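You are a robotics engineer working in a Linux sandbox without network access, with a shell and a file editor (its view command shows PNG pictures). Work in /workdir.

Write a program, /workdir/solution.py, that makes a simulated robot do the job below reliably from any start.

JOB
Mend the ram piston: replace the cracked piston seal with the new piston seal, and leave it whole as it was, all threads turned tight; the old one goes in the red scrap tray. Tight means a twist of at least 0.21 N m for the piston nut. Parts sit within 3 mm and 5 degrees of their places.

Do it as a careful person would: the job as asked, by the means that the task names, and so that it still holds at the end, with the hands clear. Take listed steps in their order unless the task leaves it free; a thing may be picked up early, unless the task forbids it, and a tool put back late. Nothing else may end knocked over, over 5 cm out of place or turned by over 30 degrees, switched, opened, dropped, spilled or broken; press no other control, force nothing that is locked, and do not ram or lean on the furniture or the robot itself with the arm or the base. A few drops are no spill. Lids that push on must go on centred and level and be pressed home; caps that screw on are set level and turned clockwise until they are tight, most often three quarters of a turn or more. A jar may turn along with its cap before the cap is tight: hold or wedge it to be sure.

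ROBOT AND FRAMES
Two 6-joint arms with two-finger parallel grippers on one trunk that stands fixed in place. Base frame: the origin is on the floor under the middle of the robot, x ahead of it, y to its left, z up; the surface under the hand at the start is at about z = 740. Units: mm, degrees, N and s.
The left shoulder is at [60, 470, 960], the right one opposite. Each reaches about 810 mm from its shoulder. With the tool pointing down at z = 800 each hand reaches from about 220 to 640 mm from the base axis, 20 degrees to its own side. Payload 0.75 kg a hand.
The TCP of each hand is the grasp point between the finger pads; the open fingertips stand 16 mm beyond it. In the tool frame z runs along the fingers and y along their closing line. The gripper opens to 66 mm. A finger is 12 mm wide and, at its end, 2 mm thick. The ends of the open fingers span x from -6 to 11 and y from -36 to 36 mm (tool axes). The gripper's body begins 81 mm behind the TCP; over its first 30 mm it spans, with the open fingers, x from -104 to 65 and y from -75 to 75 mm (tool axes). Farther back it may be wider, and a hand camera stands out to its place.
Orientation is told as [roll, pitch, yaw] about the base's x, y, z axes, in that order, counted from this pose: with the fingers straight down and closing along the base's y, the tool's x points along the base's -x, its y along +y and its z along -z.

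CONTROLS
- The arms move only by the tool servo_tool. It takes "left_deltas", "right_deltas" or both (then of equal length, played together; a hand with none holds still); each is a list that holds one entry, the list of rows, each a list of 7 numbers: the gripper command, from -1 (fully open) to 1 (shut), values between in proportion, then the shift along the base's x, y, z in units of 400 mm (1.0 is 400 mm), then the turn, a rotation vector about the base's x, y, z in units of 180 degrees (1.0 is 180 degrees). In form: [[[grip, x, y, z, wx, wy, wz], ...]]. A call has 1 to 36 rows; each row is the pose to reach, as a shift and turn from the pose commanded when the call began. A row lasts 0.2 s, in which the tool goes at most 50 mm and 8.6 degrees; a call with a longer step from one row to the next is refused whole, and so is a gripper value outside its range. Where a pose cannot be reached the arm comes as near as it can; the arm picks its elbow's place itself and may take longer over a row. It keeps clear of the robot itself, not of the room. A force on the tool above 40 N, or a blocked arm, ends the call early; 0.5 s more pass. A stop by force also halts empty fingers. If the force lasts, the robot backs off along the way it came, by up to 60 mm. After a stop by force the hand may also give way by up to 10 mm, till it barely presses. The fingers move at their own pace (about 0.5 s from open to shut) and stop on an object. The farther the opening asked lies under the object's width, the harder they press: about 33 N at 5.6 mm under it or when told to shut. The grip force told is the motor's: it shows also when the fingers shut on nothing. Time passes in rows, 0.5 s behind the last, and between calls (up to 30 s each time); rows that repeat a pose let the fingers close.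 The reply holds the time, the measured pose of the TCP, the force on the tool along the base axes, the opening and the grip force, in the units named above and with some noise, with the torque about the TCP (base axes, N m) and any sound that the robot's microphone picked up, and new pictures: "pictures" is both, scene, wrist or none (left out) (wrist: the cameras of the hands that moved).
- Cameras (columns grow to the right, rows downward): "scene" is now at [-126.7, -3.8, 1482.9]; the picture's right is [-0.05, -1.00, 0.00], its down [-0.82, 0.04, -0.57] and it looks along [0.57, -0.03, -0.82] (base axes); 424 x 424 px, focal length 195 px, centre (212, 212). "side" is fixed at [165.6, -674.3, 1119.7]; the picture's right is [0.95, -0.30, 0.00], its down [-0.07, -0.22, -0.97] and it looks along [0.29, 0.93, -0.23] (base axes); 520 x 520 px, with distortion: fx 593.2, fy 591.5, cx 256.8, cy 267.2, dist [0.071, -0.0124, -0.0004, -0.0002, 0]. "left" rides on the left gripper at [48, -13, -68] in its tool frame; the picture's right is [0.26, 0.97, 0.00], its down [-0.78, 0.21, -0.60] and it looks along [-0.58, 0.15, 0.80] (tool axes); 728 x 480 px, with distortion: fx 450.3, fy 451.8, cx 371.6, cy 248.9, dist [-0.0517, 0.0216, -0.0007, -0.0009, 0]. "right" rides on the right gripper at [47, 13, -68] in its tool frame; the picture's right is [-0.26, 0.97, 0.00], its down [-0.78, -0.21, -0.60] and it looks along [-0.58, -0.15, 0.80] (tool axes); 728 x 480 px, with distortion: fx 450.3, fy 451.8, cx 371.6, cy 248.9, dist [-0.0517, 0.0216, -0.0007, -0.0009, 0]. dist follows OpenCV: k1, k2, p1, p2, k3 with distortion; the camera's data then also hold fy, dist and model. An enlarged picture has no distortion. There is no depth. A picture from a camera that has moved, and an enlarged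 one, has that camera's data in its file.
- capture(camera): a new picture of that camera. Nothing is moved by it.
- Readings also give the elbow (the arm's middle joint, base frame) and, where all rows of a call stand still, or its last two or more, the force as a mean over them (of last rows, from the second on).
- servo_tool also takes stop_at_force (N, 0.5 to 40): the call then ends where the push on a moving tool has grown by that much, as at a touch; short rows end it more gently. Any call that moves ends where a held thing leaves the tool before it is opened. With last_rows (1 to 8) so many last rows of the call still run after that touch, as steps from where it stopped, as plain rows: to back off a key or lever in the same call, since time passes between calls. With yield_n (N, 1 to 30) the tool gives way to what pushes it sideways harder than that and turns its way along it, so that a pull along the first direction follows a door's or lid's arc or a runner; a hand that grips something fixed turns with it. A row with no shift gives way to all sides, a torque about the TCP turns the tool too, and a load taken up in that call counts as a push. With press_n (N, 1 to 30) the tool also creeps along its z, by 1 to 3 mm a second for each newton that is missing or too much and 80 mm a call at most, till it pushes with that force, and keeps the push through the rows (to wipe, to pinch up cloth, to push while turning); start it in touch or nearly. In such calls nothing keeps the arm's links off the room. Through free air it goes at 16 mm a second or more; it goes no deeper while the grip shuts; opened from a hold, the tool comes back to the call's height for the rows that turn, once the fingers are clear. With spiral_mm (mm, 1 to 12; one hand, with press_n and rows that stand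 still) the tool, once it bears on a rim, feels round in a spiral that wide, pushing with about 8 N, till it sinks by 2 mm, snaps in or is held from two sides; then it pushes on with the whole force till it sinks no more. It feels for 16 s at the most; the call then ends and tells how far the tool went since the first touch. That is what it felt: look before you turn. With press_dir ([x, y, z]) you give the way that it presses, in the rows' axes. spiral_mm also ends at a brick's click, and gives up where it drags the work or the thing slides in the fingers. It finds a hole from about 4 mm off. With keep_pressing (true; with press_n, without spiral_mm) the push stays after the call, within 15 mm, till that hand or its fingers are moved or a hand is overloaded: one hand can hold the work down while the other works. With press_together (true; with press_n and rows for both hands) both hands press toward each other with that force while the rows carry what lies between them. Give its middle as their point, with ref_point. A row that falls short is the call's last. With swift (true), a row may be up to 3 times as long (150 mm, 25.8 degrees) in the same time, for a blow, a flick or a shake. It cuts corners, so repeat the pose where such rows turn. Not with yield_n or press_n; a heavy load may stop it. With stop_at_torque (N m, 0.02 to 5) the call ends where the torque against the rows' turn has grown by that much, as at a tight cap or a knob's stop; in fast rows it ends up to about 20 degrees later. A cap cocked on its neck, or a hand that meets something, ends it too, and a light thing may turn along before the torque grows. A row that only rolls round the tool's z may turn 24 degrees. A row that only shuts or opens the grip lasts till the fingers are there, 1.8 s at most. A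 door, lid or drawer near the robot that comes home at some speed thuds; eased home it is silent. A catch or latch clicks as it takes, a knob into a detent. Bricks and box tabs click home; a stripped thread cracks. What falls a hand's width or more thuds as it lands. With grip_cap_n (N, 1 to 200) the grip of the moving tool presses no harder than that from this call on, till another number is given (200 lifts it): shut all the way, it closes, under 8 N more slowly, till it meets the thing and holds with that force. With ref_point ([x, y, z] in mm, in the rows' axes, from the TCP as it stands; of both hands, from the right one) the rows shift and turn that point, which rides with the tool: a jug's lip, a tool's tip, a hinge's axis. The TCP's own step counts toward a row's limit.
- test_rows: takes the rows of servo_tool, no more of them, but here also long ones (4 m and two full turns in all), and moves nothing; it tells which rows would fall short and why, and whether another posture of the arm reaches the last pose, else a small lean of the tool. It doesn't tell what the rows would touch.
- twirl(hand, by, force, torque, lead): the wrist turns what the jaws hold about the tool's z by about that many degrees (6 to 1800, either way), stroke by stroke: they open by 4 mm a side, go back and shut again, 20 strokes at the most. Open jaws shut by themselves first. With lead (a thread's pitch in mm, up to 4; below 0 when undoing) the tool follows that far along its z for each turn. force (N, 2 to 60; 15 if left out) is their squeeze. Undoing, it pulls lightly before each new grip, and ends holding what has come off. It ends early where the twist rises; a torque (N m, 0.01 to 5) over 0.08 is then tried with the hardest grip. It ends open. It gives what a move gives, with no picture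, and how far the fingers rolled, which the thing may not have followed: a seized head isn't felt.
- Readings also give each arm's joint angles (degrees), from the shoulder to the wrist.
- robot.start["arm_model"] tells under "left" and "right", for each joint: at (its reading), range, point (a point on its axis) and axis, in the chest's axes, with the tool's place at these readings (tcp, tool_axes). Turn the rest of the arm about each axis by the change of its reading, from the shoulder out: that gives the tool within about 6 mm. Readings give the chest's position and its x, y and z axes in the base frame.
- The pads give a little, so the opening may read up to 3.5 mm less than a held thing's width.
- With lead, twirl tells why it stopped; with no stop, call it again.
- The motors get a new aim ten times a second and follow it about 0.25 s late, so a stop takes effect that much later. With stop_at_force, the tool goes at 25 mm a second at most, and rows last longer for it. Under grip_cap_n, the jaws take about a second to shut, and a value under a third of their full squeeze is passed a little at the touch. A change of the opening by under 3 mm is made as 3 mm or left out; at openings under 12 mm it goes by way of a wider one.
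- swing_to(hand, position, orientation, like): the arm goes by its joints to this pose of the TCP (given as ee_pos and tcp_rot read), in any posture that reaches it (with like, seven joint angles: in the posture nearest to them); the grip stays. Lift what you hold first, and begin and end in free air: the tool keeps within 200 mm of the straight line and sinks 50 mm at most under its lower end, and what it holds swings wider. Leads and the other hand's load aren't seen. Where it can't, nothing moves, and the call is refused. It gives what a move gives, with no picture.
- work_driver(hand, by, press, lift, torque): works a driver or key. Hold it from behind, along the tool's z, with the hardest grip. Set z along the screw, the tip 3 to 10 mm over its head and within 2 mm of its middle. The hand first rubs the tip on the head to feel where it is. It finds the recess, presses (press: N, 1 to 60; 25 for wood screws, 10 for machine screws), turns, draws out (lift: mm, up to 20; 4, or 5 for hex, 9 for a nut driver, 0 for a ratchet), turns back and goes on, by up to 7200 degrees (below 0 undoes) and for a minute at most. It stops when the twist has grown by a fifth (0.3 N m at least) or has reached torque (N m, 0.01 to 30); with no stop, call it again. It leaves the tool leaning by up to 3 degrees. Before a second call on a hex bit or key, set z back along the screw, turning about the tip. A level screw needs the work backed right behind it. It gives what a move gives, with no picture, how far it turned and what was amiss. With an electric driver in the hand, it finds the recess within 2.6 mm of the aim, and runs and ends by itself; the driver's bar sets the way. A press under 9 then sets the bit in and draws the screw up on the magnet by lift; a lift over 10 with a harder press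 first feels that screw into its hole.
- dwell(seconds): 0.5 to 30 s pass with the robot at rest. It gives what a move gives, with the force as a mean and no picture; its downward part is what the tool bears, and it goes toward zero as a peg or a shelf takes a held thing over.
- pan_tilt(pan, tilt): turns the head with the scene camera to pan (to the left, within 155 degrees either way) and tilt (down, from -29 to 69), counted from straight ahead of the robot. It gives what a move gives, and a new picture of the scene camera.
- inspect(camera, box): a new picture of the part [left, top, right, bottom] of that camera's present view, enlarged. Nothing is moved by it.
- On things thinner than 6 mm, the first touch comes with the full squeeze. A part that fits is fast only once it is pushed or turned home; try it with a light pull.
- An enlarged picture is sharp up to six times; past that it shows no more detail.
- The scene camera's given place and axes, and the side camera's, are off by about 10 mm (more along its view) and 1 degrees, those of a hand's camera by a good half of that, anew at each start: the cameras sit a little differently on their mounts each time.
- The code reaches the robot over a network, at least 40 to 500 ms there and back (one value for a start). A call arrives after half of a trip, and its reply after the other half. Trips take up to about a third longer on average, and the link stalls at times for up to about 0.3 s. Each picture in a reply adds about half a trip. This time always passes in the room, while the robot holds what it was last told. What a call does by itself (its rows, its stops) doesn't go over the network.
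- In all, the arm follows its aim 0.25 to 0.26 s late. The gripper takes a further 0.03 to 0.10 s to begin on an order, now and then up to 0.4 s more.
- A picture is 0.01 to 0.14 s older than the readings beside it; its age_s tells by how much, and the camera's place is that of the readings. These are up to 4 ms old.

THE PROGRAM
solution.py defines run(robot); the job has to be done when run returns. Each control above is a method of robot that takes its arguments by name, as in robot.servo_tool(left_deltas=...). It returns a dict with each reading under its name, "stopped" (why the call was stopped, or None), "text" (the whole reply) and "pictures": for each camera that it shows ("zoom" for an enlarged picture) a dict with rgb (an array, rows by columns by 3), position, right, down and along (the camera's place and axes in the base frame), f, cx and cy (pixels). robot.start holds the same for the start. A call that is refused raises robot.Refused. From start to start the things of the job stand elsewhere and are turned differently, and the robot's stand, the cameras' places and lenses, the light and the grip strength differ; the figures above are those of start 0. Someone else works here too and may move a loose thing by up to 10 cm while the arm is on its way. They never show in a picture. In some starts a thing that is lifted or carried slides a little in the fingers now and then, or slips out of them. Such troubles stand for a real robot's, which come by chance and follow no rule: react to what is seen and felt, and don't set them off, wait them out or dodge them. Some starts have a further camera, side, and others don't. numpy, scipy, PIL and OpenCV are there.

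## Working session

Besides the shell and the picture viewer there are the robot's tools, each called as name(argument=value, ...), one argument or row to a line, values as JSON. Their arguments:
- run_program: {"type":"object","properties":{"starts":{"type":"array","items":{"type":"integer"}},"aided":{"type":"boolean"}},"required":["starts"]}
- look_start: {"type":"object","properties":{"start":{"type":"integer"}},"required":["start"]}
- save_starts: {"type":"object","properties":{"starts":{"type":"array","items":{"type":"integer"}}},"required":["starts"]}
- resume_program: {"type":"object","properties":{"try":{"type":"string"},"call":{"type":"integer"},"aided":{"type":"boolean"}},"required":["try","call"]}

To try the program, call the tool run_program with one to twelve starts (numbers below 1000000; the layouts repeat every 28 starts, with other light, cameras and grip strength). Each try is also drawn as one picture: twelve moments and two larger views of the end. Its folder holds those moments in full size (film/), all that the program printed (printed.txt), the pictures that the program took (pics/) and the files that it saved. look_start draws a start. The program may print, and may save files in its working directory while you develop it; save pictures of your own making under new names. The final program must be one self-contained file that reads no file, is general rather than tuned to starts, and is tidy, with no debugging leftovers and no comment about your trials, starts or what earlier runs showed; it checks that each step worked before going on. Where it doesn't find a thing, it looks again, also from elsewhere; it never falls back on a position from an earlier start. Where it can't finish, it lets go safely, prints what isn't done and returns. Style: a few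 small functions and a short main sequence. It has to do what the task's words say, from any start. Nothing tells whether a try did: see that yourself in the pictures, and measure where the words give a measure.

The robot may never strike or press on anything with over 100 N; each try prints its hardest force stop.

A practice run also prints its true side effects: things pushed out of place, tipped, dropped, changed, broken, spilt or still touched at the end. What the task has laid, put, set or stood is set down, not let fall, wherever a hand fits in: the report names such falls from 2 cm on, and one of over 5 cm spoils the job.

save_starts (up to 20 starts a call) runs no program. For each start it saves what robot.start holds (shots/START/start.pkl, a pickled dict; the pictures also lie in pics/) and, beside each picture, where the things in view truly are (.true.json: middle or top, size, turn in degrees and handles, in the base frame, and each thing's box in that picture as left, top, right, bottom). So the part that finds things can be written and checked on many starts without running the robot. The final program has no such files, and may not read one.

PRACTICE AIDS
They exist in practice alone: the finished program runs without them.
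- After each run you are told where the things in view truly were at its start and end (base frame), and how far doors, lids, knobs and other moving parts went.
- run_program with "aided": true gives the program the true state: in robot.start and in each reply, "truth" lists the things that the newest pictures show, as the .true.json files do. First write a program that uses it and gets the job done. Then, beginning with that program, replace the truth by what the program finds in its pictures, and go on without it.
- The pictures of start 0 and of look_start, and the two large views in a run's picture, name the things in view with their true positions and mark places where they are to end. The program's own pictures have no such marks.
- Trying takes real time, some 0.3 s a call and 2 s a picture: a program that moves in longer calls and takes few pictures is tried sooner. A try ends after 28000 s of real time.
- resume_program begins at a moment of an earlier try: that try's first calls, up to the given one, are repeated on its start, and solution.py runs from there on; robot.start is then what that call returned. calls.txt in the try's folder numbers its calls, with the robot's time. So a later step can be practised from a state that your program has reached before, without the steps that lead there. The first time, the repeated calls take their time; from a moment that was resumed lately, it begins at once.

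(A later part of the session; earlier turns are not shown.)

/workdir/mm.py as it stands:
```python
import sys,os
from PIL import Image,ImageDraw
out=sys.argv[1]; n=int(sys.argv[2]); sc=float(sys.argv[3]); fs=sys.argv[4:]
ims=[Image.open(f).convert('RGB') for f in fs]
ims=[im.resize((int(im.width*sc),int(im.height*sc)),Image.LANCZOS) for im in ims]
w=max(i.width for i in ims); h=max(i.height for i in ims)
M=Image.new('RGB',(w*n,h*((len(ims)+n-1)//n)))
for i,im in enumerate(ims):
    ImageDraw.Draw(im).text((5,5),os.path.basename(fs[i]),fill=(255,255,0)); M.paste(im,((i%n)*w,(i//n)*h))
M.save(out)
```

resume_program(
  try="024_start0",
  call=286,
  aided=true,
)

```text
start 0: the program ran to its end; ended at 1484 s after 568 calls; force stops 0; side effects: none; picture: runs/027_start0/film.png
truly, at the start (base frame, mm): piston body middle [460.0, 180.0, 854.0], turned -90.0 degrees; guide ring middle [460.0, 180.0, 842.0], turned -90.0 degrees; back-up ring middle [460.0, 180.0, 850.0], turned -90.0 degrees; new piston seal middle [544.0, 334.0, 746.0], turned -79.0 degrees; back-up ring middle [460.0, 180.0, 869.0], turned -90.0 degrees; guide ring middle [460.0, 180.0, 878.0], turned -90.0 degrees; piston end plate middle [460.0, 180.0, 888.0], turned -90.0 degrees; thrust washer middle [460.0, 180.0, 898.0], turned -90.0 degrees; piston nut middle [460.0, 180.0, 909.0], turned -90.0 degrees; cracked piston seal middle [460.0, 180.0, 860.0], turned -90.0 degrees; scrap top [460.0, -105.0, 744.0], turned -90.0 degrees; red scrap tray middle [460.0, -105.0, 757.0], turned -90.0 degrees
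truly, at the end (base frame, mm): piston body middle [460.0, 180.0, 854.0], turned -105.0 degrees; guide ring middle [460.0, 179.0, 842.0], turned -105.0 degrees; back-up ring middle [460.0, 179.0, 850.0], turned -105.0 degrees; new piston seal middle [460.0, 179.0, 860.0], turned -86.0 degrees; back-up ring middle [461.0, 180.0, 869.0], turned -105.0 degrees; guide ring middle [461.0, 180.0, 878.0], turned -102.0 degrees; piston end plate middle [460.0, 180.0, 888.0], turned -90.0 degrees; thrust washer middle [460.0, 180.0, 898.0], turned -91.0 degrees; piston nut middle [460.0, 180.0, 909.0], turned -162.0 degrees; cracked piston seal middle [467.0, -114.0, 750.0], turned -175.0 degrees; scrap top [461.0, -105.0, 744.0], turned -90.0 degrees; red scrap tray middle [461.0, -105.0, 757.0], turned -90.0 degrees; leaflet middle [723.0, 238.0, 873.0], turned -89.0 degrees
 #527 l roll(1) -59.9 [462.2 185.3 923.9] [ -0.6   0.8 155.4] F [3.4, -1.4, 1.5] Tz 0.08 w 29.0
    #529 l jaws(1) 50.0 [462.3 185.4 923.8] [ -0.5   0.8 155.2] F [0.0, -0.5, 0.3] Tz 0.0 w 50.0
    #531 l roll(2) 299.9 [462.  186.3 923.5] [-0.7  0.2 94.6] F [-0.6, 0.5, -1.1] Tz -0.03 w 50.0
    #538 l settle(7) miss [-0.3  0.4 -0.6  0.1  0.2  0. ] [461.  184.9 924.9] [-0.2 -0.  95.1] F [4.5, -3.3, 0.4] Tz 0.0 w 50.0
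    #539 l jaws(1) 0.0 [461.3 184.9 924.9] [-0.3  0.  95.1] F [7.0, -4.1, 0.0] Tz -0.04 w 29.0
    #542 l push(3) -4.0 -> 4.0 [461.3 185.  924.9] [-0.7 -0.1 95.2] F [4.6, -3.9, 6.0] Tz -0.05 w 29.0
    #543 l roll(1) -120.0 [460.3 186.  924.5] [ -0.1  -0.2 -24.3] F [-1.0, 1.0, 4.4] Tz 0.11 w 29.0
    #544 l roll(1) -120.0 [461.7 186.4 923.7] [   0.2   -0.8 -144. ] F [4.8, -0.9, 2.6] Tz 0.09 w 29.0
    #545 l roll(1) -60.3 [461.9 185.7 923.6] [ -0.8   0.9 155.6] F [1.1, -0.5, 0.4] Tz 0.07 w 29.0
    #547 l jaws(1) 50.0 [462.1 185.8 923.5] [ -0.8   0.9 155.4] F [-0.8, -0.6, 0.2] Tz -0.05 w 50.0
    #549 l roll(2) 300.0 [461.4 185.9 923. ] [-0.8  0.2 94.9] F [0.4, 0.0, -1.5] Tz -0.01 w 50.0
    #550 l jaws(1) 0.0 [461.2 185.8 923. ] [-0.8  0.3 95.2] F [1.3, -0.7, 0.2] Tz -0.08 w 29.0
    #554 l push(4) -4.0 -> 4.0 [461.2 185.9 923. ] [-0.9  0.2 95.2] F [-3.1, 1.7, 1.4] Tz 0.02 w 29.0
    #555 l roll(1) -120.0 [461.4 185.6 922.5] [ -0.7  -0.8 -23.7] F [1.6, -0.4, 3.7] Tz 0.1 w 29.0
   !! #556 stopped in row 13 (left hand): the torque grew by the amount asked; the commanded pose is now the measured one []
    #556 l roll(1) -120.0 [461.  185.5 921.7] [   0.3   -1.3 -130.5] F [-0.3, -0.2, 0.1] Tz -0.59 w 29.2
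    #557 l roll(1) -3.0 [460.9 185.5 921.7] [   0.1   -1.3 -130.9] F [3.8, -3.5, 3.5] Tz 0.45 w 29.0
    #558 l roll(1) -3.0 [460.9 185.6 921.7] [  -0.1   -1.5 -133.8] F [1.8, -1.8, 3.1] Tz 0.63 w 29.2
    #560 l jaws(1) 50.0 [459.8 184.3 921.8] [  -0.6   -1.7 -132.7] F [-0.6, 0.6, -0.5] Tz -0.03 w 50.0
    #561 l jaws(1) 66.0 [459.6 184.7 922. ] [  -0.6   -1.5 -132.5] F [-2.5, 1.0, -1.2] Tz -0.02 w 66.0
    #562 l roll(1) 99.3 [461.3 183.3 920.7] [ -1.5  -1.2 -33.5] F [3.4, -1.5, -0.1] Tz -0.01 w 66.0
    #565 fit piston nut on ram q 0.84 [461.2 185.9 901.4] [  -1.3    1.1 -132.4] moved [-0.5  1.  -0.8] tilt 1.3
      truth [('piston nu', [460.0, 180.0, 909.0], 0)]
KEEP end #565 t 1478.0
>> #565 t 1478 clear_hands 
    #568 l settle(1) miss [-1.4 -0.5 -2.5  0.1  0.3  0.3] [ 401.4  330.5 1022.5] [-0.1 -0.3 -0.3] F [3.2, -1.1, 1.8] Tz 0.04 w 66.0
```

View /workdir/runs/027_start0/film.png

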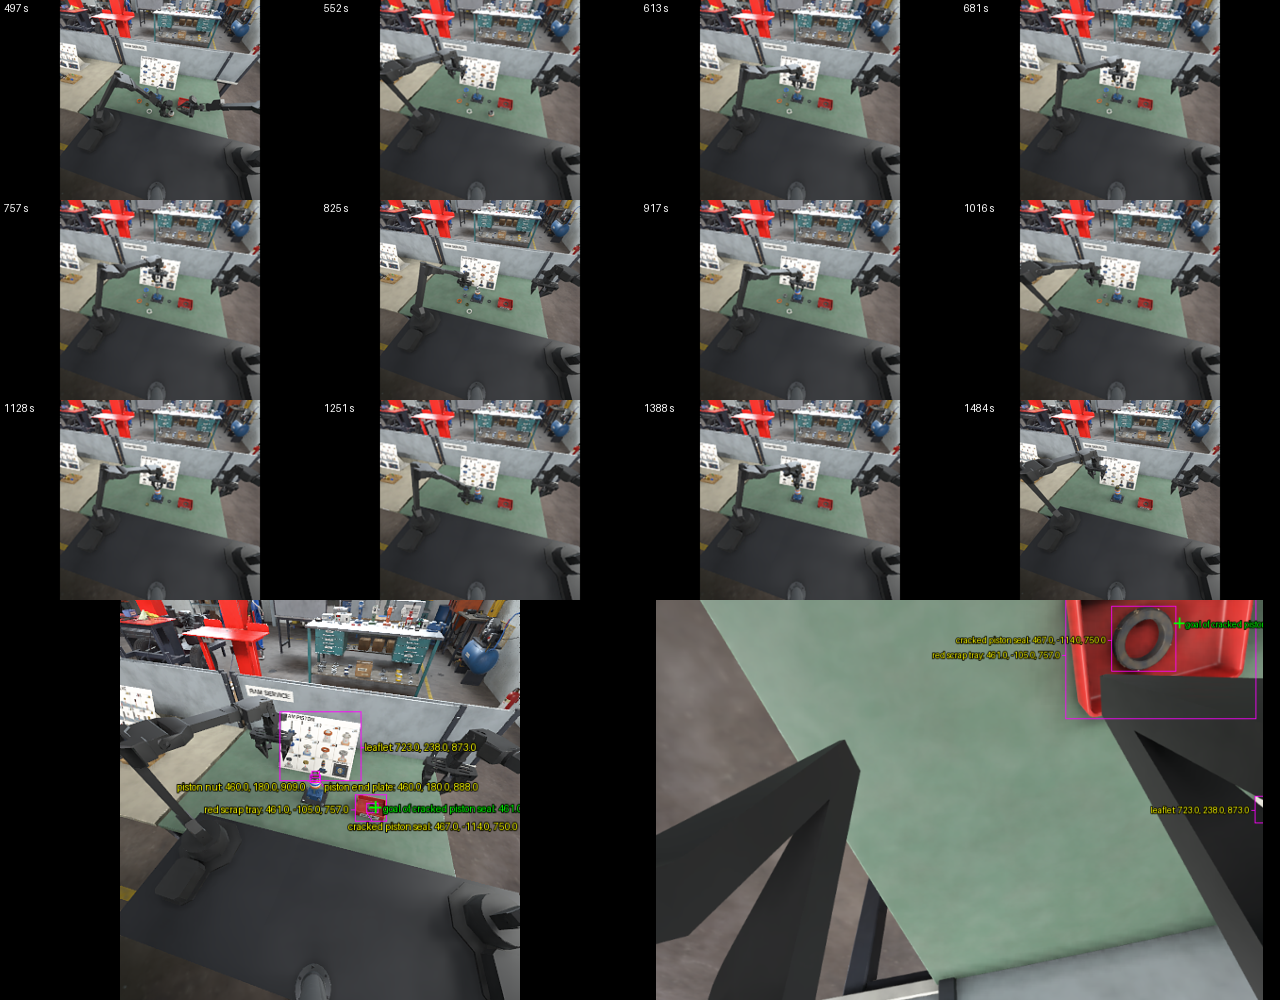

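```bash
cd /workdir; cat runs/027_start0/printed.txt | cut -c1-170 | head -175
```

```text
    #2 l settle(1) miss [-0.5 -0.3 -1.1  0.3  0.1 -0.1] [ 400.5  330.3 1021.1] [-0.3 -0.1  0.1] F [-0.4, -0.6, -1.1] Tz -0.03 w 65.8
>> #3 t 510 scrap_old_seal 
KEEP k0003 #3 t 509.9
>> #3 t 510 look_into_tray 
KEEP k0003 #3 t 509.9
    #5 search [ 472.  -108.   740.8] 0.42
    #5 fit scrap tray on table q 0.71 [ 469.7 -110.3  734.3] [-1.8  0.8  2.3] moved [-2.3  1.7 -6.5] tilt 1.9
    #8 r settle(3) miss [ 0.3 -0.2 -0.6  0.1 -0.1  0.2] [ 467.8 -109.8  811.2] [ -0.2 -24.9  -0.1] F [-3.1, -2.3, -0.4] Tz -0.07 w 49.5
    #19 r push(11) -55.0 -> 12.7 [ 465.3 -108.   768.9] [  0.3 -24.4  -0.8] F [-1.9, -3.2, 5.0] Tz 0.01 w 49.2
    #21 r jaws(1) 58.0 [ 465.5 -107.7  768.9] [  0.5 -24.3  -0.9] F [-1.2, -1.3, 0.3] Tz -0.02 w 58.2
>> #21 t 540 lies_in_tray cracked seal
>> #21 t 540 look_into_tray 
KEEP k0021 #21 t 539.6
    #24 r settle(1) miss [-2.1  0.2 -0.9  0.   0.3  0.3] [ 401.8 -110.5  900.2] [-0.  -0.3 -0.3] F [2.4, 2.1, 0.1] Tz -0.08 w 58.2
    #25 search [ 475.7 -114.3  734.3] 0.60
    #25 fit scrap tray on table q 0.79 [ 475.  -113.6  729.8] [-1.9 -1.9  2.7] moved [ 5.4 -3.3 -4.4] tilt 2.7
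    #25 search [ 477.3 -119.5  733.8] 0.80
      truth [('new pisto', [544.0, 334.0, 746.0], 0), ('cracked p', [467.0, -114.0, 750.0], 0)]
    #26 r jaws(1) 66.0 [ 401.7 -110.6  900.4] [-0.  -0.3 -0.3] F [2.9, 2.6, -0.1] Tz 0.02 w 66.0
    #28 r settle(1) miss [ 0.7  0.  -1.6 -0.1 -0.3 -0.2] [ 399.3 -270.  1021.6] [0.1 0.3 0.2] F [-0.3, 0.6, 0.4] Tz -0.04 w 66.0
>> #28 t 552 build_up 
>> #28 t 552 bring piston body
KEEP k0028 #28 t 552.2
>> #28 t 552 take piston body
    #30 l settle(1) miss [ 0.5  2.   1.   0.1  0.  -0.1] [314.3  18.6 834.8] [-0.1 -0.   0.1] F [-0.4, 1.9, 0.2] Tz -0.04 w 65.8
    #31 search [315.3  18.6 740.8] 0.61
    #31 fit piston body on table q 0.67 [314.7  17.9 740.2] [-1.4  0.2 -3.2] moved [ 3.4 -2.7 -0.5] tilt 1.4
    #33 l settle(2) miss [-0.5  0.9  0.5  0.1  0.2 -0.1] [318.7  17.  799.7] [-0.1 -0.2  0.1] F [2.0, -2.1, -0.8] Tz 0.03 w 65.8
    #34 l jaws(1) 0.0 [318.9  17.1 799.7] [-0.1 -0.2  0.1] F [1.7, -3.7, 0.1] Tz -0.03 w 33.5
    #36 l push(2) 20.0 -> 0.4 [319.7  16.3 819.3] [-0.2 -0.3 -0.1] F [3.6, -5.2, -5.0] Tz -0.04 w 33.5
>> #36 t 567 mount piston body
KEEP k0036 #36 t 567.0
>> #36 t 567 take_aim piston body
    #39 l settle(1) miss [ 0.6  2.1 -0.6  0.1  0.2  0.4] [463.9 182.8 992.3] [-0.1 -0.4 -0.4] F [4.5, -3.4, -2.4] Tz 0.04 w 33.5
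    #40 fit piston body on left q 0.69 [459.9 182.4 933.1] [-0.7  0.3  0. ] moved [ 0.  -1.1  0.3] tilt 0.8
    #40 fit ram on table q 0.77 [460.2 185.9 740.9] [ 0.2 -0.2 -1.6] moved [-0.2  0.2  0.1] tilt 0.3
      truth [('piston bo', [459.0, 177.0, 962.0], 0)]
>> #40 t 575 thread piston body
    #46 l settle(6) miss [ 0.2 -0.3 -0.   0.  -0.1 -0. ] [462.8 184.9 977.6] [ 0.6 -0.7  0. ] F [2.3, -0.4, -2.2] Tz -0.01 w 33.5
    #48 l push(2) -11.0 -> -3.4 [463.  185.4 963.2] [ 0.6 -1.   0. ] F [-3.1, 2.8, -6.9] Tz -0.02 w 33.5
    #70 l push(22) -81.6 -> 2.2 [464.2 185.5 883.8] [ 0.3 -1.2 -0.2] F [0.8, 0.3, 3.1] Tz -0.1 w 33.5
    #72 l jaws(1) 66.0 [464.1 185.7 883.8] [ 0.3 -1.4  0. ] F [-1.4, 1.3, 0.1] Tz 0.0 w 65.5
    #74 l settle(1) miss [-2.3 -0.8 -3.5  0.2  0.4 -0.2] [467.1 186.3 923. ] [-0.2 -0.4  0.2] F [-4.5, 3.8, -1.8] Tz 0.01 w 65.5
    #75 fit piston body on ram q 0.81 [460.3 184.8 828.3] [-1.  -1.1 -3.4] moved [-1.  -0.7  3.8] tilt 1.5
      truth [('piston bo', [460.0, 180.0, 854.0], 0)]
piston body: it has not reached its seat; trying again
>> #75 t 634 recover piston body
>> #75 t 634 take piston body
    #77 fit piston body on ram q 0.79 [460.1 184.8 828.2] [-1.  -0.6 -0.5] moved [-0.2  0.  -0.1] tilt 1.2
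    #78 l settle(1) miss [-0.2  0.6  0.1  0.1  0.1  0. ] [463.8 184.2 888.1] [-0.1 -0.1 -0. ] F [0.5, -0.5, -0.9] Tz -0.02 w 65.5
    #79 l jaws(1) 0.0 [463.8 185.7 888.2] [0.2 0.1 0.1] F [-2.9, 2.2, 0.2] Tz 0.0 w 33.5
    #89 l push(10) 96.2 -> -3.3 [465.5 183.5 987.7] [-0.4 -0.3 -0.1] F [4.1, -3.0, -3.4] Tz -0.02 w 33.5
>> #89 t 658 mount piston body
KEEP k0089 #89 t 658.4
>> #89 t 658 take_aim piston body
    #91 fit piston body on left q 0.70 [458.3 184.  931.4] [-1.   0.4 -4.7] moved [ 0.3  0.  -1.5] tilt 1.1
    #91 fit ram on table q 0.81 [459.7 184.9 740.9] [-0.2 -0.2 -1.7] moved [ 0.2 -0.1  0. ] tilt 0.3
      truth [('piston bo', [458.0, 179.0, 959.0], 1)]
>> #91 t 661 thread piston body
    #99 l settle(8) miss [ 1.2 -1.   0.4 -0.2 -0.5  0. ] [460.5 186.5 979.6] [ 1.4  0.3 -0. ] F [-3.3, 1.9, -5.5] Tz 0.0 w 33.5
    #106 l push(7) -11.0 -> -1.8 [461.8 185.  966.8] [1.2 0.  0.1] F [-0.2, -0.4, -3.8] Tz 0.01 w 33.5
    #129 l push(23) -82.8 -> 3.9 [462.9 185.9 887.9] [ 1.  -0.3 -0.4] F [2.3, -2.0, 10.2] Tz -0.16 w 33.8
    #131 l jaws(1) 66.0 [463.8 185.4 887.9] [ 0.9 -0.6 -0.2] F [3.8, -2.7, -2.4] Tz -0.02 w 65.8
    #133 fit piston body on ram q 0.72 [459.4 184.8 828.4] [-0.3 -0.3 -2.6] moved [-0.6 -1.   2.3] tilt 0.4
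      truth [('piston bo', [460.0, 180.0, 854.0], 0)]
piston body: it has not reached its seat; trying again
>> #133 t 730 recover piston body
>> #133 t 730 take piston body
    #135 fit piston body on ram q 0.73 [459.4 184.7 828.3] [-0.2 -0.4 -1.9] moved [-0.  -0.1 -0.2] tilt 0.5
    #139 l settle(4) miss [-0.9  0.3  0.5 -0.1  0.1  0. ] [463.8 184.4 887.8] [ 0.1 -0.1 -0. ] F [2.0, -1.5, -0.3] Tz -0.05 w 65.8
    #140 l jaws(1) 0.0 [464.4 185.7 887.7] [0.1 0.  0.2] F [1.8, -1.4, 0.4] Tz -0.01 w 33.5
    #150 l push(10) 96.2 -> -2.7 [464.7 184.7 986.6] [-0.2 -0.3 -0.2] F [1.1, -1.6, -4.4] Tz -0.02 w 33.5
>> #150 t 760 mount piston body
KEEP k0150 #150 t 759.7
>> #150 t 760 take_aim piston body
    #152 fit piston body on left q 0.64 [460.  184.7 932.4] [-0.7 -0.5  0.1] moved [ 1.5 -0.1 -0.4] tilt 0.9
    #152 fit ram on table q 0.85 [458.6 185.7 741.5] [ 0.1  0.2 -1.3] moved [-0.1 -0.   0.6] tilt 0.2
      truth [('piston bo', [460.0, 180.0, 958.0], 0)]
>> #152 t 762 thread piston body
    #155 l settle(3) miss [ 0.1 -0.1  1.  -0.1 -0.1 -0.2] [463.4 186.  977.8] [0.7 0.5 0.2] F [-3.0, 1.5, -5.2] Tz -0.04 w 33.5
    #157 l push(2) -11.0 -> 0.3 [463.7 185.6 967.1] [0.4 0.2 0.2] F [-0.6, 0.3, -3.2] Tz 0.0 w 33.5
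    #173 l push(16) -84.3 -> 5.0 [464.1 185.6 887.8] [ 0.3 -0.3 -0.3] F [0.5, 0.9, 9.7] Tz -0.15 w 33.5
    #175 l jaws(1) 66.0 [464.4 184.7 887.9] [ 0.1 -0.3 -0.2] F [2.9, -1.8, -1.4] Tz -0.02 w 65.5
    #177 fit piston body on ram q 0.73 [460.8 184.  828. ] [-1.3 -1.5 -1.5] moved [ 0.1 -0.5  0.2] tilt 2.0
      truth [('piston bo', [460.0, 180.0, 854.0], 0)]
>> #177 t 804 bring new seal
KEEP k0177 #177 t 804.1
>> #177 t 804 take new seal
    #181 l settle(2) miss [ 1.6 -0.8  1.6  0.  -0.1 -0.1] [538.5 344.8 795.1] [ -0.  -11.9   0.1] F [-5.6, 1.4, 0.1] Tz 0.05 w 65.5
    #182 search [542.  340.  740.8] 0.81
    #182 fit new seal on table q 0.87 [544.1 339.  737.2] [0.3 1.3 3.4] moved [ 4.1 -5.  -3.6] tilt 1.4
    #184 l settle(2) miss [-0.8 -0.3 -0.7  0.2  0.1 -0. ] [545.  339.3 758.9] [ -0.2 -12.1   0. ] F [-5.3, 1.9, 0.2] Tz 0.01 w 65.5
    #185 l jaws(1) 0.0 [546.4 339.5 759.2] [ -0.1 -12.4  -0.2] F [-1.1, 0.1, 1.8] Tz -0.07 w 48.5
    #187 l push(2) 20.0 -> -0.2 [547.  339.8 779.4] [  0.2 -12.5  -0.1] F [1.4, 0.2, -2.0] Tz 0.0 w 48.5
>> #187 t 824 mount new seal
KEEP k0187 #187 t 823.6
>> #187 t 824 lay_aside new seal
    #192 l settle(1) miss [ 2.5 -1.   1.7 -0.1 -0.4 -0.2] [299.8 321.5 774.6] [ -0.  -12.    0.2] F [-0.3, 0.8, -0.4] Tz -0.04 w 48.5
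    #196 l push(4) -30.0 -> 15.0 [300.3 319.7 759.6] [ -0.2 -12.2  -0.2] F [1.1, 0.5, 7.9] Tz -0.03 w 48.5
    #198 l jaws(1) 66.0 [298.8 318.9 759.6] [ -0.  -12.1  -0.5] F [1.3, 0.0, -2.7] Tz -0.05 w 66.0
      truth [('new pisto', [546.0, 335.0, 767.0], 0), ('cracked p', [467.0, -114.0, 750.0], 0)]
new seal: it sat askew in the fingers; trying again
>> #198 t 840 recover new seal
>> #198 t 840 take new seal
    #201 search [295.1 316.6 740.8] 0.77
    #201 fit new seal on table q 0.82 [294.4 314.1 740. ] [-0.4  1.2  1.7] moved [-2.7 -4.5 -0.8] tilt 1.2
    #203 l settle(2) miss [ 0.2 -0.2  1.   0.  -0.2  0.1] [297.7 314.3 758.5] [-0.   0.2 -0.1] F [1.0, 0.6, -0.5] Tz 0.05 w 66.0
    #204 l jaws(1) 0.0 [299.  314.  758.7] [-0.1 -0.2 -0.4] F [2.4, -0.7, 0.4] Tz -0.05 w 48.5
    #206 l push(2) 20.0 -> -0.6 [298.5 313.7 779.3] [-0.2 -0.2  0.1] F [1.3, -1.8, -2.0] Tz -0.06 w 48.5
>> #206 t 854 mount new seal
KEEP k0206 #206 t 854.1
>> #206 t 854 take_aim new seal
    #209 l settle(1) miss [ 0.9  1.6  1.8 -0.2 -0.2  0.2] [463.3 183.6 949.9] [ 0.1  0.  -0.2] F [1.0, -1.4, -0.3] Tz -0.02 w 48.2
    #210 fit new seal on left q 0.76 [459.  183.8 931.8] [0.8 0.  0.8] moved [0.4 0.2 0.6] tilt 0.8
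    #210 fit ram on table q 0.72 [460.4 186.  741.6] [ 0.9 -0.3 -1.6] moved [0.8 0.7 0.1] tilt 0.9
      truth [('new pisto', [458.0, 178.0, 937.0], 1), ('cracked p', [467.0, -114.0, 750.0], 0)]
>> #210 t 862 thread new seal
    #212 l settle(2) miss [-0.6 -0.2  0.4  0.1 -0.  -0.2] [464.2 182.9 905.9] [-0.7 -0.1  0.2] F [1.5, -1.1, 0.6] Tz -0.04 w 48.2
    #220 l push(8) -11.0 -> -1.0 [464.8 185.3 893.9] [-0.4 -0.1  0.3] F [2.1, -1.2, 9.3] Tz 0.03 w 48.2
    #240 l push(20) -23.6 -> 1.6 [465.5 185.3 871.9] [-0.5 -0.3 -0.4] F [2.0, -0.3, 31.9] Tz -0.27 w 48.0
    #242 l jaws(1) 66.0 [465.2 185.  871.7] [-0.6 -0.5 -0.3] F [-0.1, 0.7, 0.2] Tz 0.0 w 66.0
    #245 fit new seal on ram q 0.92 [460.1 184.5 854.2] [-0.4  0.2  0.3] moved [-0.9 -0.7  0.8] tilt 0.5
>> #245 t 921 press_home new seal
    #248 l settle(3) miss [ 0.4  0.3  1.2  0.   0.2 -0.1] [462.5 182.5 889.9] [-0.  -0.2  0.1] F [-2.0, 0.9, 0.6] Tz 0.03 w 66.0
    #249 l jaws(1) 40.0 [462.4 182.8 890. ] [ 0.1 -0.1  0.1] F [-2.8, 2.0, -1.0] Tz 0.06 w 40.0
    #257 l push(8) -14.0 -> 7.0 [464.8 182.4 883. ] [-0.1 -0.1  0.1] F [-0.7, 1.4, 29.4] Tz -0.01 w 40.2
    #260 l jaws(1) 66.0 [463.5 183.6 890. ] [0.5 0.7 0.1] F [-2.1, 1.9, -0.4] Tz 0.0 w 66.0
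    #263 fit new seal on ram q 0.74 [459.9 184.1 854.5] [-0.5  0.1 -1.6] moved [-0.3 -0.4 -0.6] tilt 0.5
      truth [('new pisto', [460.0, 180.0, 860.0], 0), ('cracked p', [467.0, -114.0, 750.0], 0)]
>> #263 t 949 bring back-up ring
KEEP k0263 #263 t 949.2
>> #263 t 949 take back-up ring
    #265 l settle(1) miss [ 1.   0.4 -0.2  0.1  0.  -0.2] [293.5 218.6 795.5] [-0.1 -0.   0.2] F [1.6, -1.7, 0.1] Tz 0.01 w 66.0
    #266 search [295.  217.  740.8] 0.92
    #266 fit back-up ring on table q 0.81 [291.2 217.9 742.5] [-1.2  2.  -1.7] moved [ 0.2 -1.1  1.8] tilt 2.3
    #270 l settle(4) miss [-0.5 -0.6  0.4  0.1  0.  -0.1] [295.2 218.5 761.6] [-0.1 -0.   0.1] F [0.7, 0.2, -1.9] Tz 0.05 w 66.0
    #271 l jaws(1) 0.0 [294.7 218.8 761.7] [ 0.1  0.1 -0.1] F [-0.1, 1.0, -0.2] Tz -0.01 w 46.8
    #273 l push(2) 20.0 -> -2.4 [296.4 217.2 784.1] [-0.1 -0.4  0. ] F [1.5, -0.6, -0.8] Tz -0.06 w 46.8
>> #273 t 967 mount back-up ring
KEEP k0273 #273 t 967.0
>> #273 t 967 take_aim back-up ring
    #276 fit back-up ring on left q 0.62 [461.3 182.3 928.8] [-1.1  2.2 -0.7] moved [ 0.6  0.6 -0.3] tilt 2.4
    #276 fit ram on table q 0.78 [458.8 182.2 741.1] [-0.7  0.3 -1.3] moved [-0.6 -0.6 -0.5] tilt 0.7
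      truth [('guide rin', [460.0, 179.0, 842.0], 0), ('back-up r', [460.0, 179.0, 850.0], 0), ('back-up r', [462.0, 177.0, 930.0], 1), ('guide rin', [377.0, 348.0, 745.0
>> #276 t 974 thread back-up ring
    #279 l settle(3) miss [ 0.5  0.4 -0.  -0.2  0.  -0.1] [461.7 184.1 907.2] [ 1.4 -1.7  0.1] F [-2.6, 2.0, -0.8] Tz -0.04 w 46.8
    #286 l push(7) -11.0 -> -5.2 [462.3 185.4 891. ] [ 1.5 -1.4  0. ] F [0.9, -0.6, -0.2] Tz -0.02 w 46.8
    #294 l push(8) -7.8 -> 3.8 [462.7 185.  887. ] [ 1.2 -1.8 -0.2] F [2.1, -1.7, 13.3] Tz -0.15 w 46.8
    #296 l jaws(1) 66.0 [464.2 184.1 887. ] [ 0.9 -2.2  0. ] F [3.0, -1.8, -0.1] Tz 0.01 w 65.8
    #299 fit back-up ring on ram q 1.00 [460.  184.2 868.8] [ 0.4  0.2 -1.9] moved [-0.5 -0.7  1.5] tilt 0.5
      truth [('guide rin', [460.0, 179.0, 842.0], 0), ('back-up r', [460.0, 179.0, 850.0], 0), ('back-up r', [460.0, 179.0, 869.0], 0), ('guide rin', [377.0, 348.0, 745.0
>> #299 t 1012 bring guide ring
KEEP k0299 #299 t 1011.8
>> #299 t 1012 take guide ring
    #303 l settle(2) miss [ 1.1 -1.9  0.6 -0.2 -0.2 -0.2] [379.4 353.6 794.7] [0.2 0.2 0.2] F [-3.2, 2.3, -0.3] Tz -0.04 w 65.8
    #304 search [379.  353.7 740.8] 0.66
    #304 fit guide ring on table q 0.86 [376.5 350.9 741.3] [-0.5  2.1 -1.5] moved [-0.5 -0.8  0.5] tilt 2.2
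    #305 l settle(1) miss [-0.6  0.3  0.1 -0.1 -0.2 -0. ] [380.6 350.6 760.7] [0.1 0.2 0. ] F [-0.3, -0.7, -1.3] Tz 0.01 w 65.8
    #306 l jaws(1) 0.0 [381.4 350.5 760.6] [ 0.1 -0.1 -0.1] F [-1.6, -0.2, 0.7] Tz -0.01 w 48.0
    #308 l push(2) 20.0 -> -0.5 [380.8 350.2 781.1] [ 0.1 -0.   0.1] F [-0.9, 0.2, 0.1] Tz 0.01 w 48.0
>> #308 t 1029 mount guide ring
KEEP k0308 #308 t 1028.7
>> #308 t 1029 take_aim guide ring
    #311 fit guide ring on left q 0.92 [460.4 182.4 930.7] [ 0.   0.2 -2.1] moved [ 0.1 -0.3 -0.9] tilt 0.2
    #311 fit ram on table q 0.76 [459.6 184.5 742.1] [ 0.1  0.2 -0.8] moved [-0.3 -0.   0.9] tilt 0.2
      truth [('guide rin', [460.0, 179.0, 842.0], 0), ('back-up r', [460.0, 179.0, 850.0], 0), ('back-up r', [460.0, 179.0, 869.0], 0), ('guide rin', [460.0, 177.0, 934.0
>> #311 t 1035 thread guide ring
    #315 l settle(4) miss [-0.1 -0.3 -0.4 -0.1  0.   0. ] [465.2 184.6 909.1] [-0.1 -0.3 -0. ] F [-0.5, -0.5, 0.3] Tz 0.05 w 48.0
    #321 l push(6) -11.0 -> -3.8 [466.4 185.2 894.3] [-0.1  0.2 -0. ] F [-1.3, 1.0, 3.9] Tz 0.01 w 47.5
    #335 l push(14) -2.6 -> 0.6 [465.8 185.8 892.3] [ 0.1  0.2 -0.7] F [2.4, -0.4, 16.8] Tz -0.18 w 47.5
    #337 l jaws(1) 66.0 [466.2 185.3 892.2] [-0.1  0.1 -0.6] F [-1.6, 0.6, 0.0] Tz 0.03 w 66.0
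    #340 fit guide ring on ram q 0.88 [460.9 185.9 874.4] [-0.1  0.5 -3.7] moved [-0.  -0.1  2.3] tilt 0.5
      truth [('guide rin', [460.0, 179.0, 842.0], 0), ('back-up r', [460.0, 179.0, 850.0], 0), ('back-up r', [460.0, 180.0, 869.0], 0), ('guide rin', [460.0, 180.0, 878.0
>> #340 t 1083 bring end plate
KEEP k0340 #340 t 1082.8
```

```bash
cd /workdir && cat runs/027_start0/printed.txt | cut -c1-160 | tail -n +176 | head -110
```

```text
>> #340 t 1083 take end plate
    #344 l settle(2) miss [ 0.8 -0.4  0.8 -0.2 -0.1  0.2] [462.4 320.9 794.5] [ 0.2  0.1 -0.2] F [-4.2, 1.3, 0.2] Tz 0.0 w 66.0
    #345 search [463.7 322.5 740.8] 0.71
    #345 fit end plate on table q 0.88 [460.  319.7 740.8] [-0.3  2.  -1.9] moved [ 0.2 -0.8  0.1] tilt 2.0
    #346 l settle(1) miss [-0.6  0.3  1.1  0.   0.   0.1] [464.1 319.4 759.2] [-0.  -0.  -0.1] F [-0.8, 0.3, -0.3] Tz 0.04 w 66.0
    #347 l jaws(1) 0.0 [464.6 319.9 759.4] [-0.  -0.1 -0.3] F [-2.5, 1.0, 0.1] Tz -0.01 w 47.2
    #349 l push(2) 20.0 -> 0.3 [463.9 319.6 779.1] [-0.   0.3 -0.3] F [-0.9, 0.4, -2.5] Tz 0.04 w 47.2
>> #349 t 1100 mount end plate
KEEP k0349 #349 t 1100.0
>> #349 t 1100 take_aim end plate
    #352 fit end plate on left q 0.80 [459.5 183.  933.4] [-0.9  1.3 -1.3] moved [-0.6  0.1  0. ] tilt 1.6
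    #352 fit ram on table q 0.72 [460.8 184.2 740.9] [-0.6 -0.2 -1.5] moved [ 0.5 -0.1 -1.1] tilt 0.6
      truth [('piston en', [459.0, 177.0, 938.0], 0)]
>> #352 t 1106 thread end plate
    #355 l settle(3) miss [-0.5 -0.5  0.7  0.  -0.1  0.1] [465.5 186.6 936.4] [ 0.7 -1.2 -0.1] F [4.4, -2.2, -1.2] Tz -0.03 w 47.2
    #360 l push(5) -11.0 -> -0.4 [465. 186. 925.] [ 0.7 -1.5 -0.3] F [2.5, -2.6, 0.5] Tz 0.0 w 47.2
    #374 l push(14) -25.9 -> 3.3 [465.3 185.8 902.4] [ 0.7 -1.5 -0.8] F [0.9, -0.8, 14.2] Tz -0.17 w 47.2
    #376 l jaws(1) 66.0 [465.3 185.8 902.3] [ 0.6 -1.7 -0.5] F [-0.6, 0.5, -0.9] Tz -0.01 w 66.0
    #379 fit end plate on ram q 0.86 [460.4 186.1 882.9] [ 0.  -1.7 -1.3] moved [-0.1  0.1 -0.6] tilt 1.7
      truth [('piston en', [460.0, 180.0, 889.0], 0)]
>> #379 t 1152 bring thrust washer
KEEP k0379 #379 t 1151.7
>> #379 t 1152 take thrust washer
thrust washer: the pose is out of reach; trying again
>> #381 t 1156 recover thrust washer
>> #381 t 1156 take thrust washer
    #383 l settle(1) miss [-1.3 -0.2 -2.7  0.3  0.3 -0.1] [464.6  60.7 798. ] [-0.3 -0.3  0.1] F [-6.7, 6.0, -0.3] Tz 0.04 w 66.0
    #384 search [461.8  62.5 740.8] 0.82
    #384 fit thrust washer on table q 0.90 [459.5  60.9 741.3] [0.4 0.3 0. ] moved [-0.2  0.5  0.5] tilt 0.5
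    #392 l settle(8) miss [-2.2  0.6 -0.6  0.4  0.4  0. ] [465.2  60.3 761.4] [-0.4 -0.4 -0. ] F [7.9, -6.3, -1.7] Tz -0.02 w 66.0
    #393 l jaws(1) 0.0 [464.9  60.6 761.6] [-0.3 -0.3 -0. ] F [3.5, -4.6, 0.4] Tz -0.02 w 34.8
    #395 l push(2) 20.0 -> -1.3 [464.8  60.8 782.9] [-0.3 -0.5 -0.1] F [5.4, -5.2, -1.6] Tz -0.04 w 34.8
>> #395 t 1178 mount thrust washer
KEEP k0395 #395 t 1178.5
>> #395 t 1178 take_aim thrust washer
    #399 l settle(2) miss [-0.8  0.7 -0.4  0.2  0.   0.2] [466.4 185.2 953.1] [-0.4 -0.3 -0.2] F [4.2, -2.7, -0.6] Tz 0.06 w 34.8
    #400 fit thrust washer on left q 0.92 [461.5 185.2 933. ] [ 0.3 -0.5  0.1] moved [ 0.6 -0.3  0.1] tilt 0.6
    #400 fit ram on table q 0.75 [460.1 186.2 741. ] [ 0.2  0.1 -1.3] moved [-0.1 -0.   0. ] tilt 0.2
      truth [('thrust wa', [461.0, 179.0, 936.0], 1)]
>> #400 t 1188 thread thrust washer
    #408 l settle(8) miss [ 0.3 -0.6 -0.1 -0.1 -0.1  0. ] [465.1 186.3 938.8] [-0.6  0.3 -0. ] F [4.2, -2.6, 0.5] Tz 0.01 w 34.8
    #412 l push(4) -11.0 -> -0.0 [465.3 186.  927.8] [-0.8  0.2  0.2] F [1.5, -0.9, -0.1] Tz -0.04 w 34.8
    #423 l push(11) -15.2 -> 1.9 [465.2 186.1 914.5] [-1.   0.1 -0.6] F [0.5, 0.1, 12.1] Tz -0.14 w 34.8
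    #425 l jaws(1) 66.0 [465.1 186.2 914.5] [-1.   0.1 -0.3] F [-0.8, 1.3, 0.1] Tz 0.02 w 65.8
    #428 fit thrust washer on ram q 0.84 [460.8 186.7 894.1] [-0.2  0.7  0.1] moved [ 0.6  0.7 -0.1] tilt 0.7
      truth [('thrust wa', [460.0, 180.0, 899.0], 0)]
>> #428 t 1233 tighten_nut 
>> #428 t 1233 bring piston nut
KEEP k0428 #428 t 1233.1
>> #428 t 1233 take piston nut
    #432 l settle(3) miss [ 1.5 -1.   1.2 -0.2 -0.1  0.2] [359.4 262.6 794.1] [ 0.2  0.1 -0.2] F [-2.2, 2.4, 0.4] Tz -0.02 w 65.8
    #433 search [355.4 263.6 740.8] 0.75
    #433 fit piston nut on table q 0.91 [356.3 262.1 739.8] [-0.2  1.3 -0.4] moved [-1.   0.5 -1. ] tilt 1.3
    #435 l settle(2) miss [ 0.9 -0.1 -0.   0.  -0.3 -0. ] [358.9 262.1 759.3] [-0.   0.3 -0.3] F [-1.0, 1.0, -1.3] Tz 0.04 w 65.8
    #436 l jaws(1) 0.0 [359.1 262.1 759.3] [ 0.   0.2 -0.4] F [1.1, -1.0, -0.3] Tz 0.01 w 29.0
    #438 l push(2) 20.0 -> -0.5 [358.3 262.1 779.8] [-0.1  0.4 -0.1] F [-2.2, 0.2, -1.8] Tz 0.05 w 29.0
>> #438 t 1251 screw_on piston nut
>> #438 t 1251 mount piston nut
KEEP k0438 #438 t 1250.7
>> #438 t 1251 take_aim piston nut
    #441 l settle(1) miss [-0.9 -0.3  2.4  0.  -0.  -0.1] [464.1 185.9 949.6] [-0.   0.2  0.1] F [-0.5, 0.2, -1.9] Tz -0.03 w 29.0
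    #442 fit piston nut on left q 0.95 [462.1 186.2 930.6] [ 0.1 -0.7 -0.1] moved [0.8 0.3 0.4] tilt 0.7
    #442 fit ram on table q 0.70 [460.5 185.6 741. ] [ 0.1  0.1 -1.4] moved [0.  0.1 0.1] tilt 0.1
      truth [('piston nu', [461.0, 180.0, 937.0], 1)]
>> #442 t 1259 thread piston nut
    #450 l settle(8) miss [-0.4  0.1 -1.   0.1  0.2  0.2] [463.3 185.  938.6] [-0.2  0.7 -0.2] F [-0.3, 0.3, -1.3] Tz -0.04 w 29.0
    #471 l push(21) -11.0 -> 0.6 [463.2 186.  928.2] [ 0.1  0.9 -0.6] F [4.2, -1.6, 12.4] Tz -0.08 w 29.0
    #483 l push(12) -3.1 -> 2.5 [463.3 185.8 927.6] [-0.1  0.7 -0.5] F [3.0, -0.3, 24.8] Tz -0.13 w 29.0
    #485 l jaws(1) 66.0 [463.3 185.6 927.5] [-0.   0.9 -0.2] F [-0.5, -0.1, 0.1] Tz 0.0 w 66.0
    #487 fit piston nut on ram q 0.85 [460.7 186.  908. ] [-0.3  1.9 -1.4] moved [-0.4  0.3 -0.5] tilt 1.9
      truth [('piston nu', [460.0, 180.0, 915.0], 0)]
    #488 l roll(1) -20.0 [465.1 186.9 959. ] [  0.2   0.3 -20. ] F [4.1, -2.9, -0.7] Tz 0.04 w 66.0
    #489 l jaws(1) 50.0 [464.6 187.  959.4] [  0.2   0.4 -20.5] F [-0.9, 0.2, -0.4] Tz -0.02 w 50.0
    #490 l roll(1) 139.1 [464.2 186.7 960.3] [  0.8   0.2 118.3] F [-1.1, 1.3, -1.2] Tz -0.05 w 50.0
    #492 l settle(2) miss [-0.3  0.2  0.4  0.1  0.1 -0.3] [461.  185.1 928.1] [ -0.2   0.1 118.9] F [1.6, -2.7, -0.1] Tz 0.09 w 50.0
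    #493 l jaws(1) 0.0 [461.1 185.3 928. ] [ -0.2   0.  118.9] F [4.6, -2.1, 2.6] Tz 0.11 w 29.0
    #497 l push(4) -4.0 -> 4.1 [461.2 185.4 928.1] [ -0.2  -0.  118.7] F [1.3, 0.4, 7.1] Tz -0.03 w 29.0
    #498 l roll(1) -120.0 [460.6 185.8 927.6] [-0.  -0.2 -0.4] F [5.1, -3.0, 9.5] Tz 0.09 w 29.0
    #499 l roll(1) -120.0 [461.4 186.3 927.1] [   0.2   -0.6 -120.8] F [5.3, -1.9, 5.5] Tz 0.07 w 29.0
    #500 l roll(1) -83.9 [461.3 185.6 926.6] [ -0.6   0.4 155.2] F [3.7, -1.1, 3.2] Tz 0.05 w 29.0
    #502 l jaws(1) 50.0 [461.3 185.7 926.5] [ -0.9   0.4 155.1] F [0.2, -0.4, -0.4] Tz 0.01 w 50.0
    #504 l roll(2) 299.7 [458.5 186.5 925.3] [-0.  -0.1 93.9] F [-4.9, 2.1, -1.5] Tz 0.0 w 50.0
    #505 l settle(1) miss [ 0.1  0.3 -1.1 -0.1  0.  -0.4] [460.6 185.  928.1] [ 0.  -0.1 95.2] F [-6.7, 4.2, -1.8] Tz -0.05 w 50.0
    #506 l jaws(1) 0.0 [461.1 185.1 928.1] [-0.1 -0.1 95.2] F [0.2, 0.8, 0.1] Tz -0.03 w 29.0
    #509 l push(3) -4.0 -> 4.0 [461.2 185.2 928.1] [-0.1 -0.1 95.2] F [0.1, 0.1, 6.3] Tz -0.06 w 29.0
    #510 l roll(1) -120.0 [460.9 185.8 927.3] [  0.1  -0.  -23.9] F [-0.5, 0.7, 6.1] Tz 0.11 w 29.0
    #511 l roll(1) -120.0 [461.6 186.1 927. ] [   0.1   -0.2 -143.9] F [-1.1, 1.6, 3.6] Tz 0.1 w 29.0
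    #512 l roll(1) -60.7 [461.6 185.6 926.7] [ -0.2   0.3 155.2] F [-2.6, 1.8, 1.9] Tz 0.06 w 29.0
    #514 l jaws(1) 50.0 [462.1 184.7 926.3] [ -0.5   0.5 155.1] F [0.8, 0.1, 0.3] Tz -0.01 w 50.0
    #516 l roll(2) 299.6 [462.3 185.4 926.3] [-0.5 -0.1 94.5] F [-3.3, 2.9, -1.5] Tz -0.04 w 50.0
    #519 l settle(3) miss [-0.5  0.7  0.5  0.1  0.1 -0.1] [461.2 184.6 925.1] [-0.1  0.  94.8] F [2.1, -2.5, -0.4] Tz 0.05 w 50.0
    #520 l jaws(1) 0.0 [461.4 184.6 925.1] [-0.1  0.  94.8] F [3.3, -2.6, 0.9] Tz 0.05 w 29.0
    #524 l push(4) -4.0 -> 4.0 [461.4 184.8 925.1] [-0.4  0.  94.7] F [-2.3, -0.4, 0.9] Tz 0.04 w 29.0
    #525 l roll(1) -120.0 [460.1 186.  924.8] [ -0.1  -0.2 -24.5] F [-0.9, 0.4, 3.5] Tz 0.09 w 29.0
    #526 l roll(1) -120.0 [461.7 186.5 924.1] [   0.3   -0.6 -144.8] F [3.3, -1.4, 0.4] Tz 0.05 w 29.0
    #527 l roll(1) -59.9 [462.2 185.3 923.9] [ -0.6   0.8 155.4] F [3.4, -1.4, 1.5] Tz 0.08 w 29.0
    #529 l jaws(1) 50.0 [462.3 185.4 923.8] [ -0.5   0.8 155.2] F [0.0, -0.5, 0.3] Tz 0.0 w 50.0
    #531 l roll(2) 299.9 [462.  186.3 923.5] [-0.7  0.2 94.6] F [-0.6, 0.5, -1.1] Tz -0.03 w 50.0
    #538 l settle(7) miss [-0.3  0.4 -0.6  0.1  0.2  0. ] [461.  184.9 924.9] [-0.2 -0.  95.1] F [4.5, -3.3, 0.4] Tz 0.0 w 50.0
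    #539 l jaws(1) 0.0 [461.3 184.9 924.9] [-0.3  0.  95.1] F [7.0, -4.1, 0.0] Tz -0.04 w 29.0
    #542 l push(3) -4.0 -> 4.0 [461.3 185.  924.9] [-0.7 -0.1 95.2] F [4.6, -3.9, 6.0] Tz -0.05 w 29.0
    #543 l roll(1) -120.0 [460.3 186.  924.5] [ -0.1  -0.2 -24.3] F [-1.0, 1.0, 4.4] Tz 0.11 w 29.0
    #544 l roll(1) -120.0 [461.7 186.4 923.7] [   0.2   -0.8 -144. ] F [4.8, -0.9, 2.6] Tz 0.09 w 29.0
    #545 l roll(1) -60.3 [461.9 185.7 923.6] [ -0.8   0.9 155.6] F [1.1, -0.5, 0.4] Tz 0.07 w 29.0
    #547 l jaws(1) 50.0 [462.1 185.8 923.5] [ -0.8   0.9 155.4] F [-0.8, -0.6, 0.2] Tz -0.05 w 50.0
    #549 l roll(2) 300.0 [461.4 185.9 923. ] [-0.8  0.2 94.9] F [0.4, 0.0, -1.5] Tz -0.01 w 50.0
    #550 l jaws(1) 0.0 [461.2 185.8 923. ] [-0.8  0.3 95.2] F [1.3, -0.7, 0.2] Tz -0.08 w 29.0
    #554 l push(4) -4.0 -> 4.0 [461.2 185.9 923. ] [-0.9  0.2 95.2] F [-3.1, 1.7, 1.4] Tz 0.02 w 29.0
    #555 l roll(1) -120.0 [461.4 185.6 922.5] [ -0.7  -0.8 -23.7] F [1.6, -0.4, 3.7] Tz 0.1 w 29.0
   !! #556 stopped in row 13 (left hand): the torque grew by the amount asked; the commanded pose is now the measured one []
```

```bash
cd /workdir && python3 mm.py /tmp/m.png 3 0.7 runs/027_start0/ov{040_piston_body,040_ram,075_piston_body,133_piston_body,210_ram,245_new_seal,266_back-up_ring,276_back-up_ring,276_ram}.jpg
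```

```text
(no output)
```

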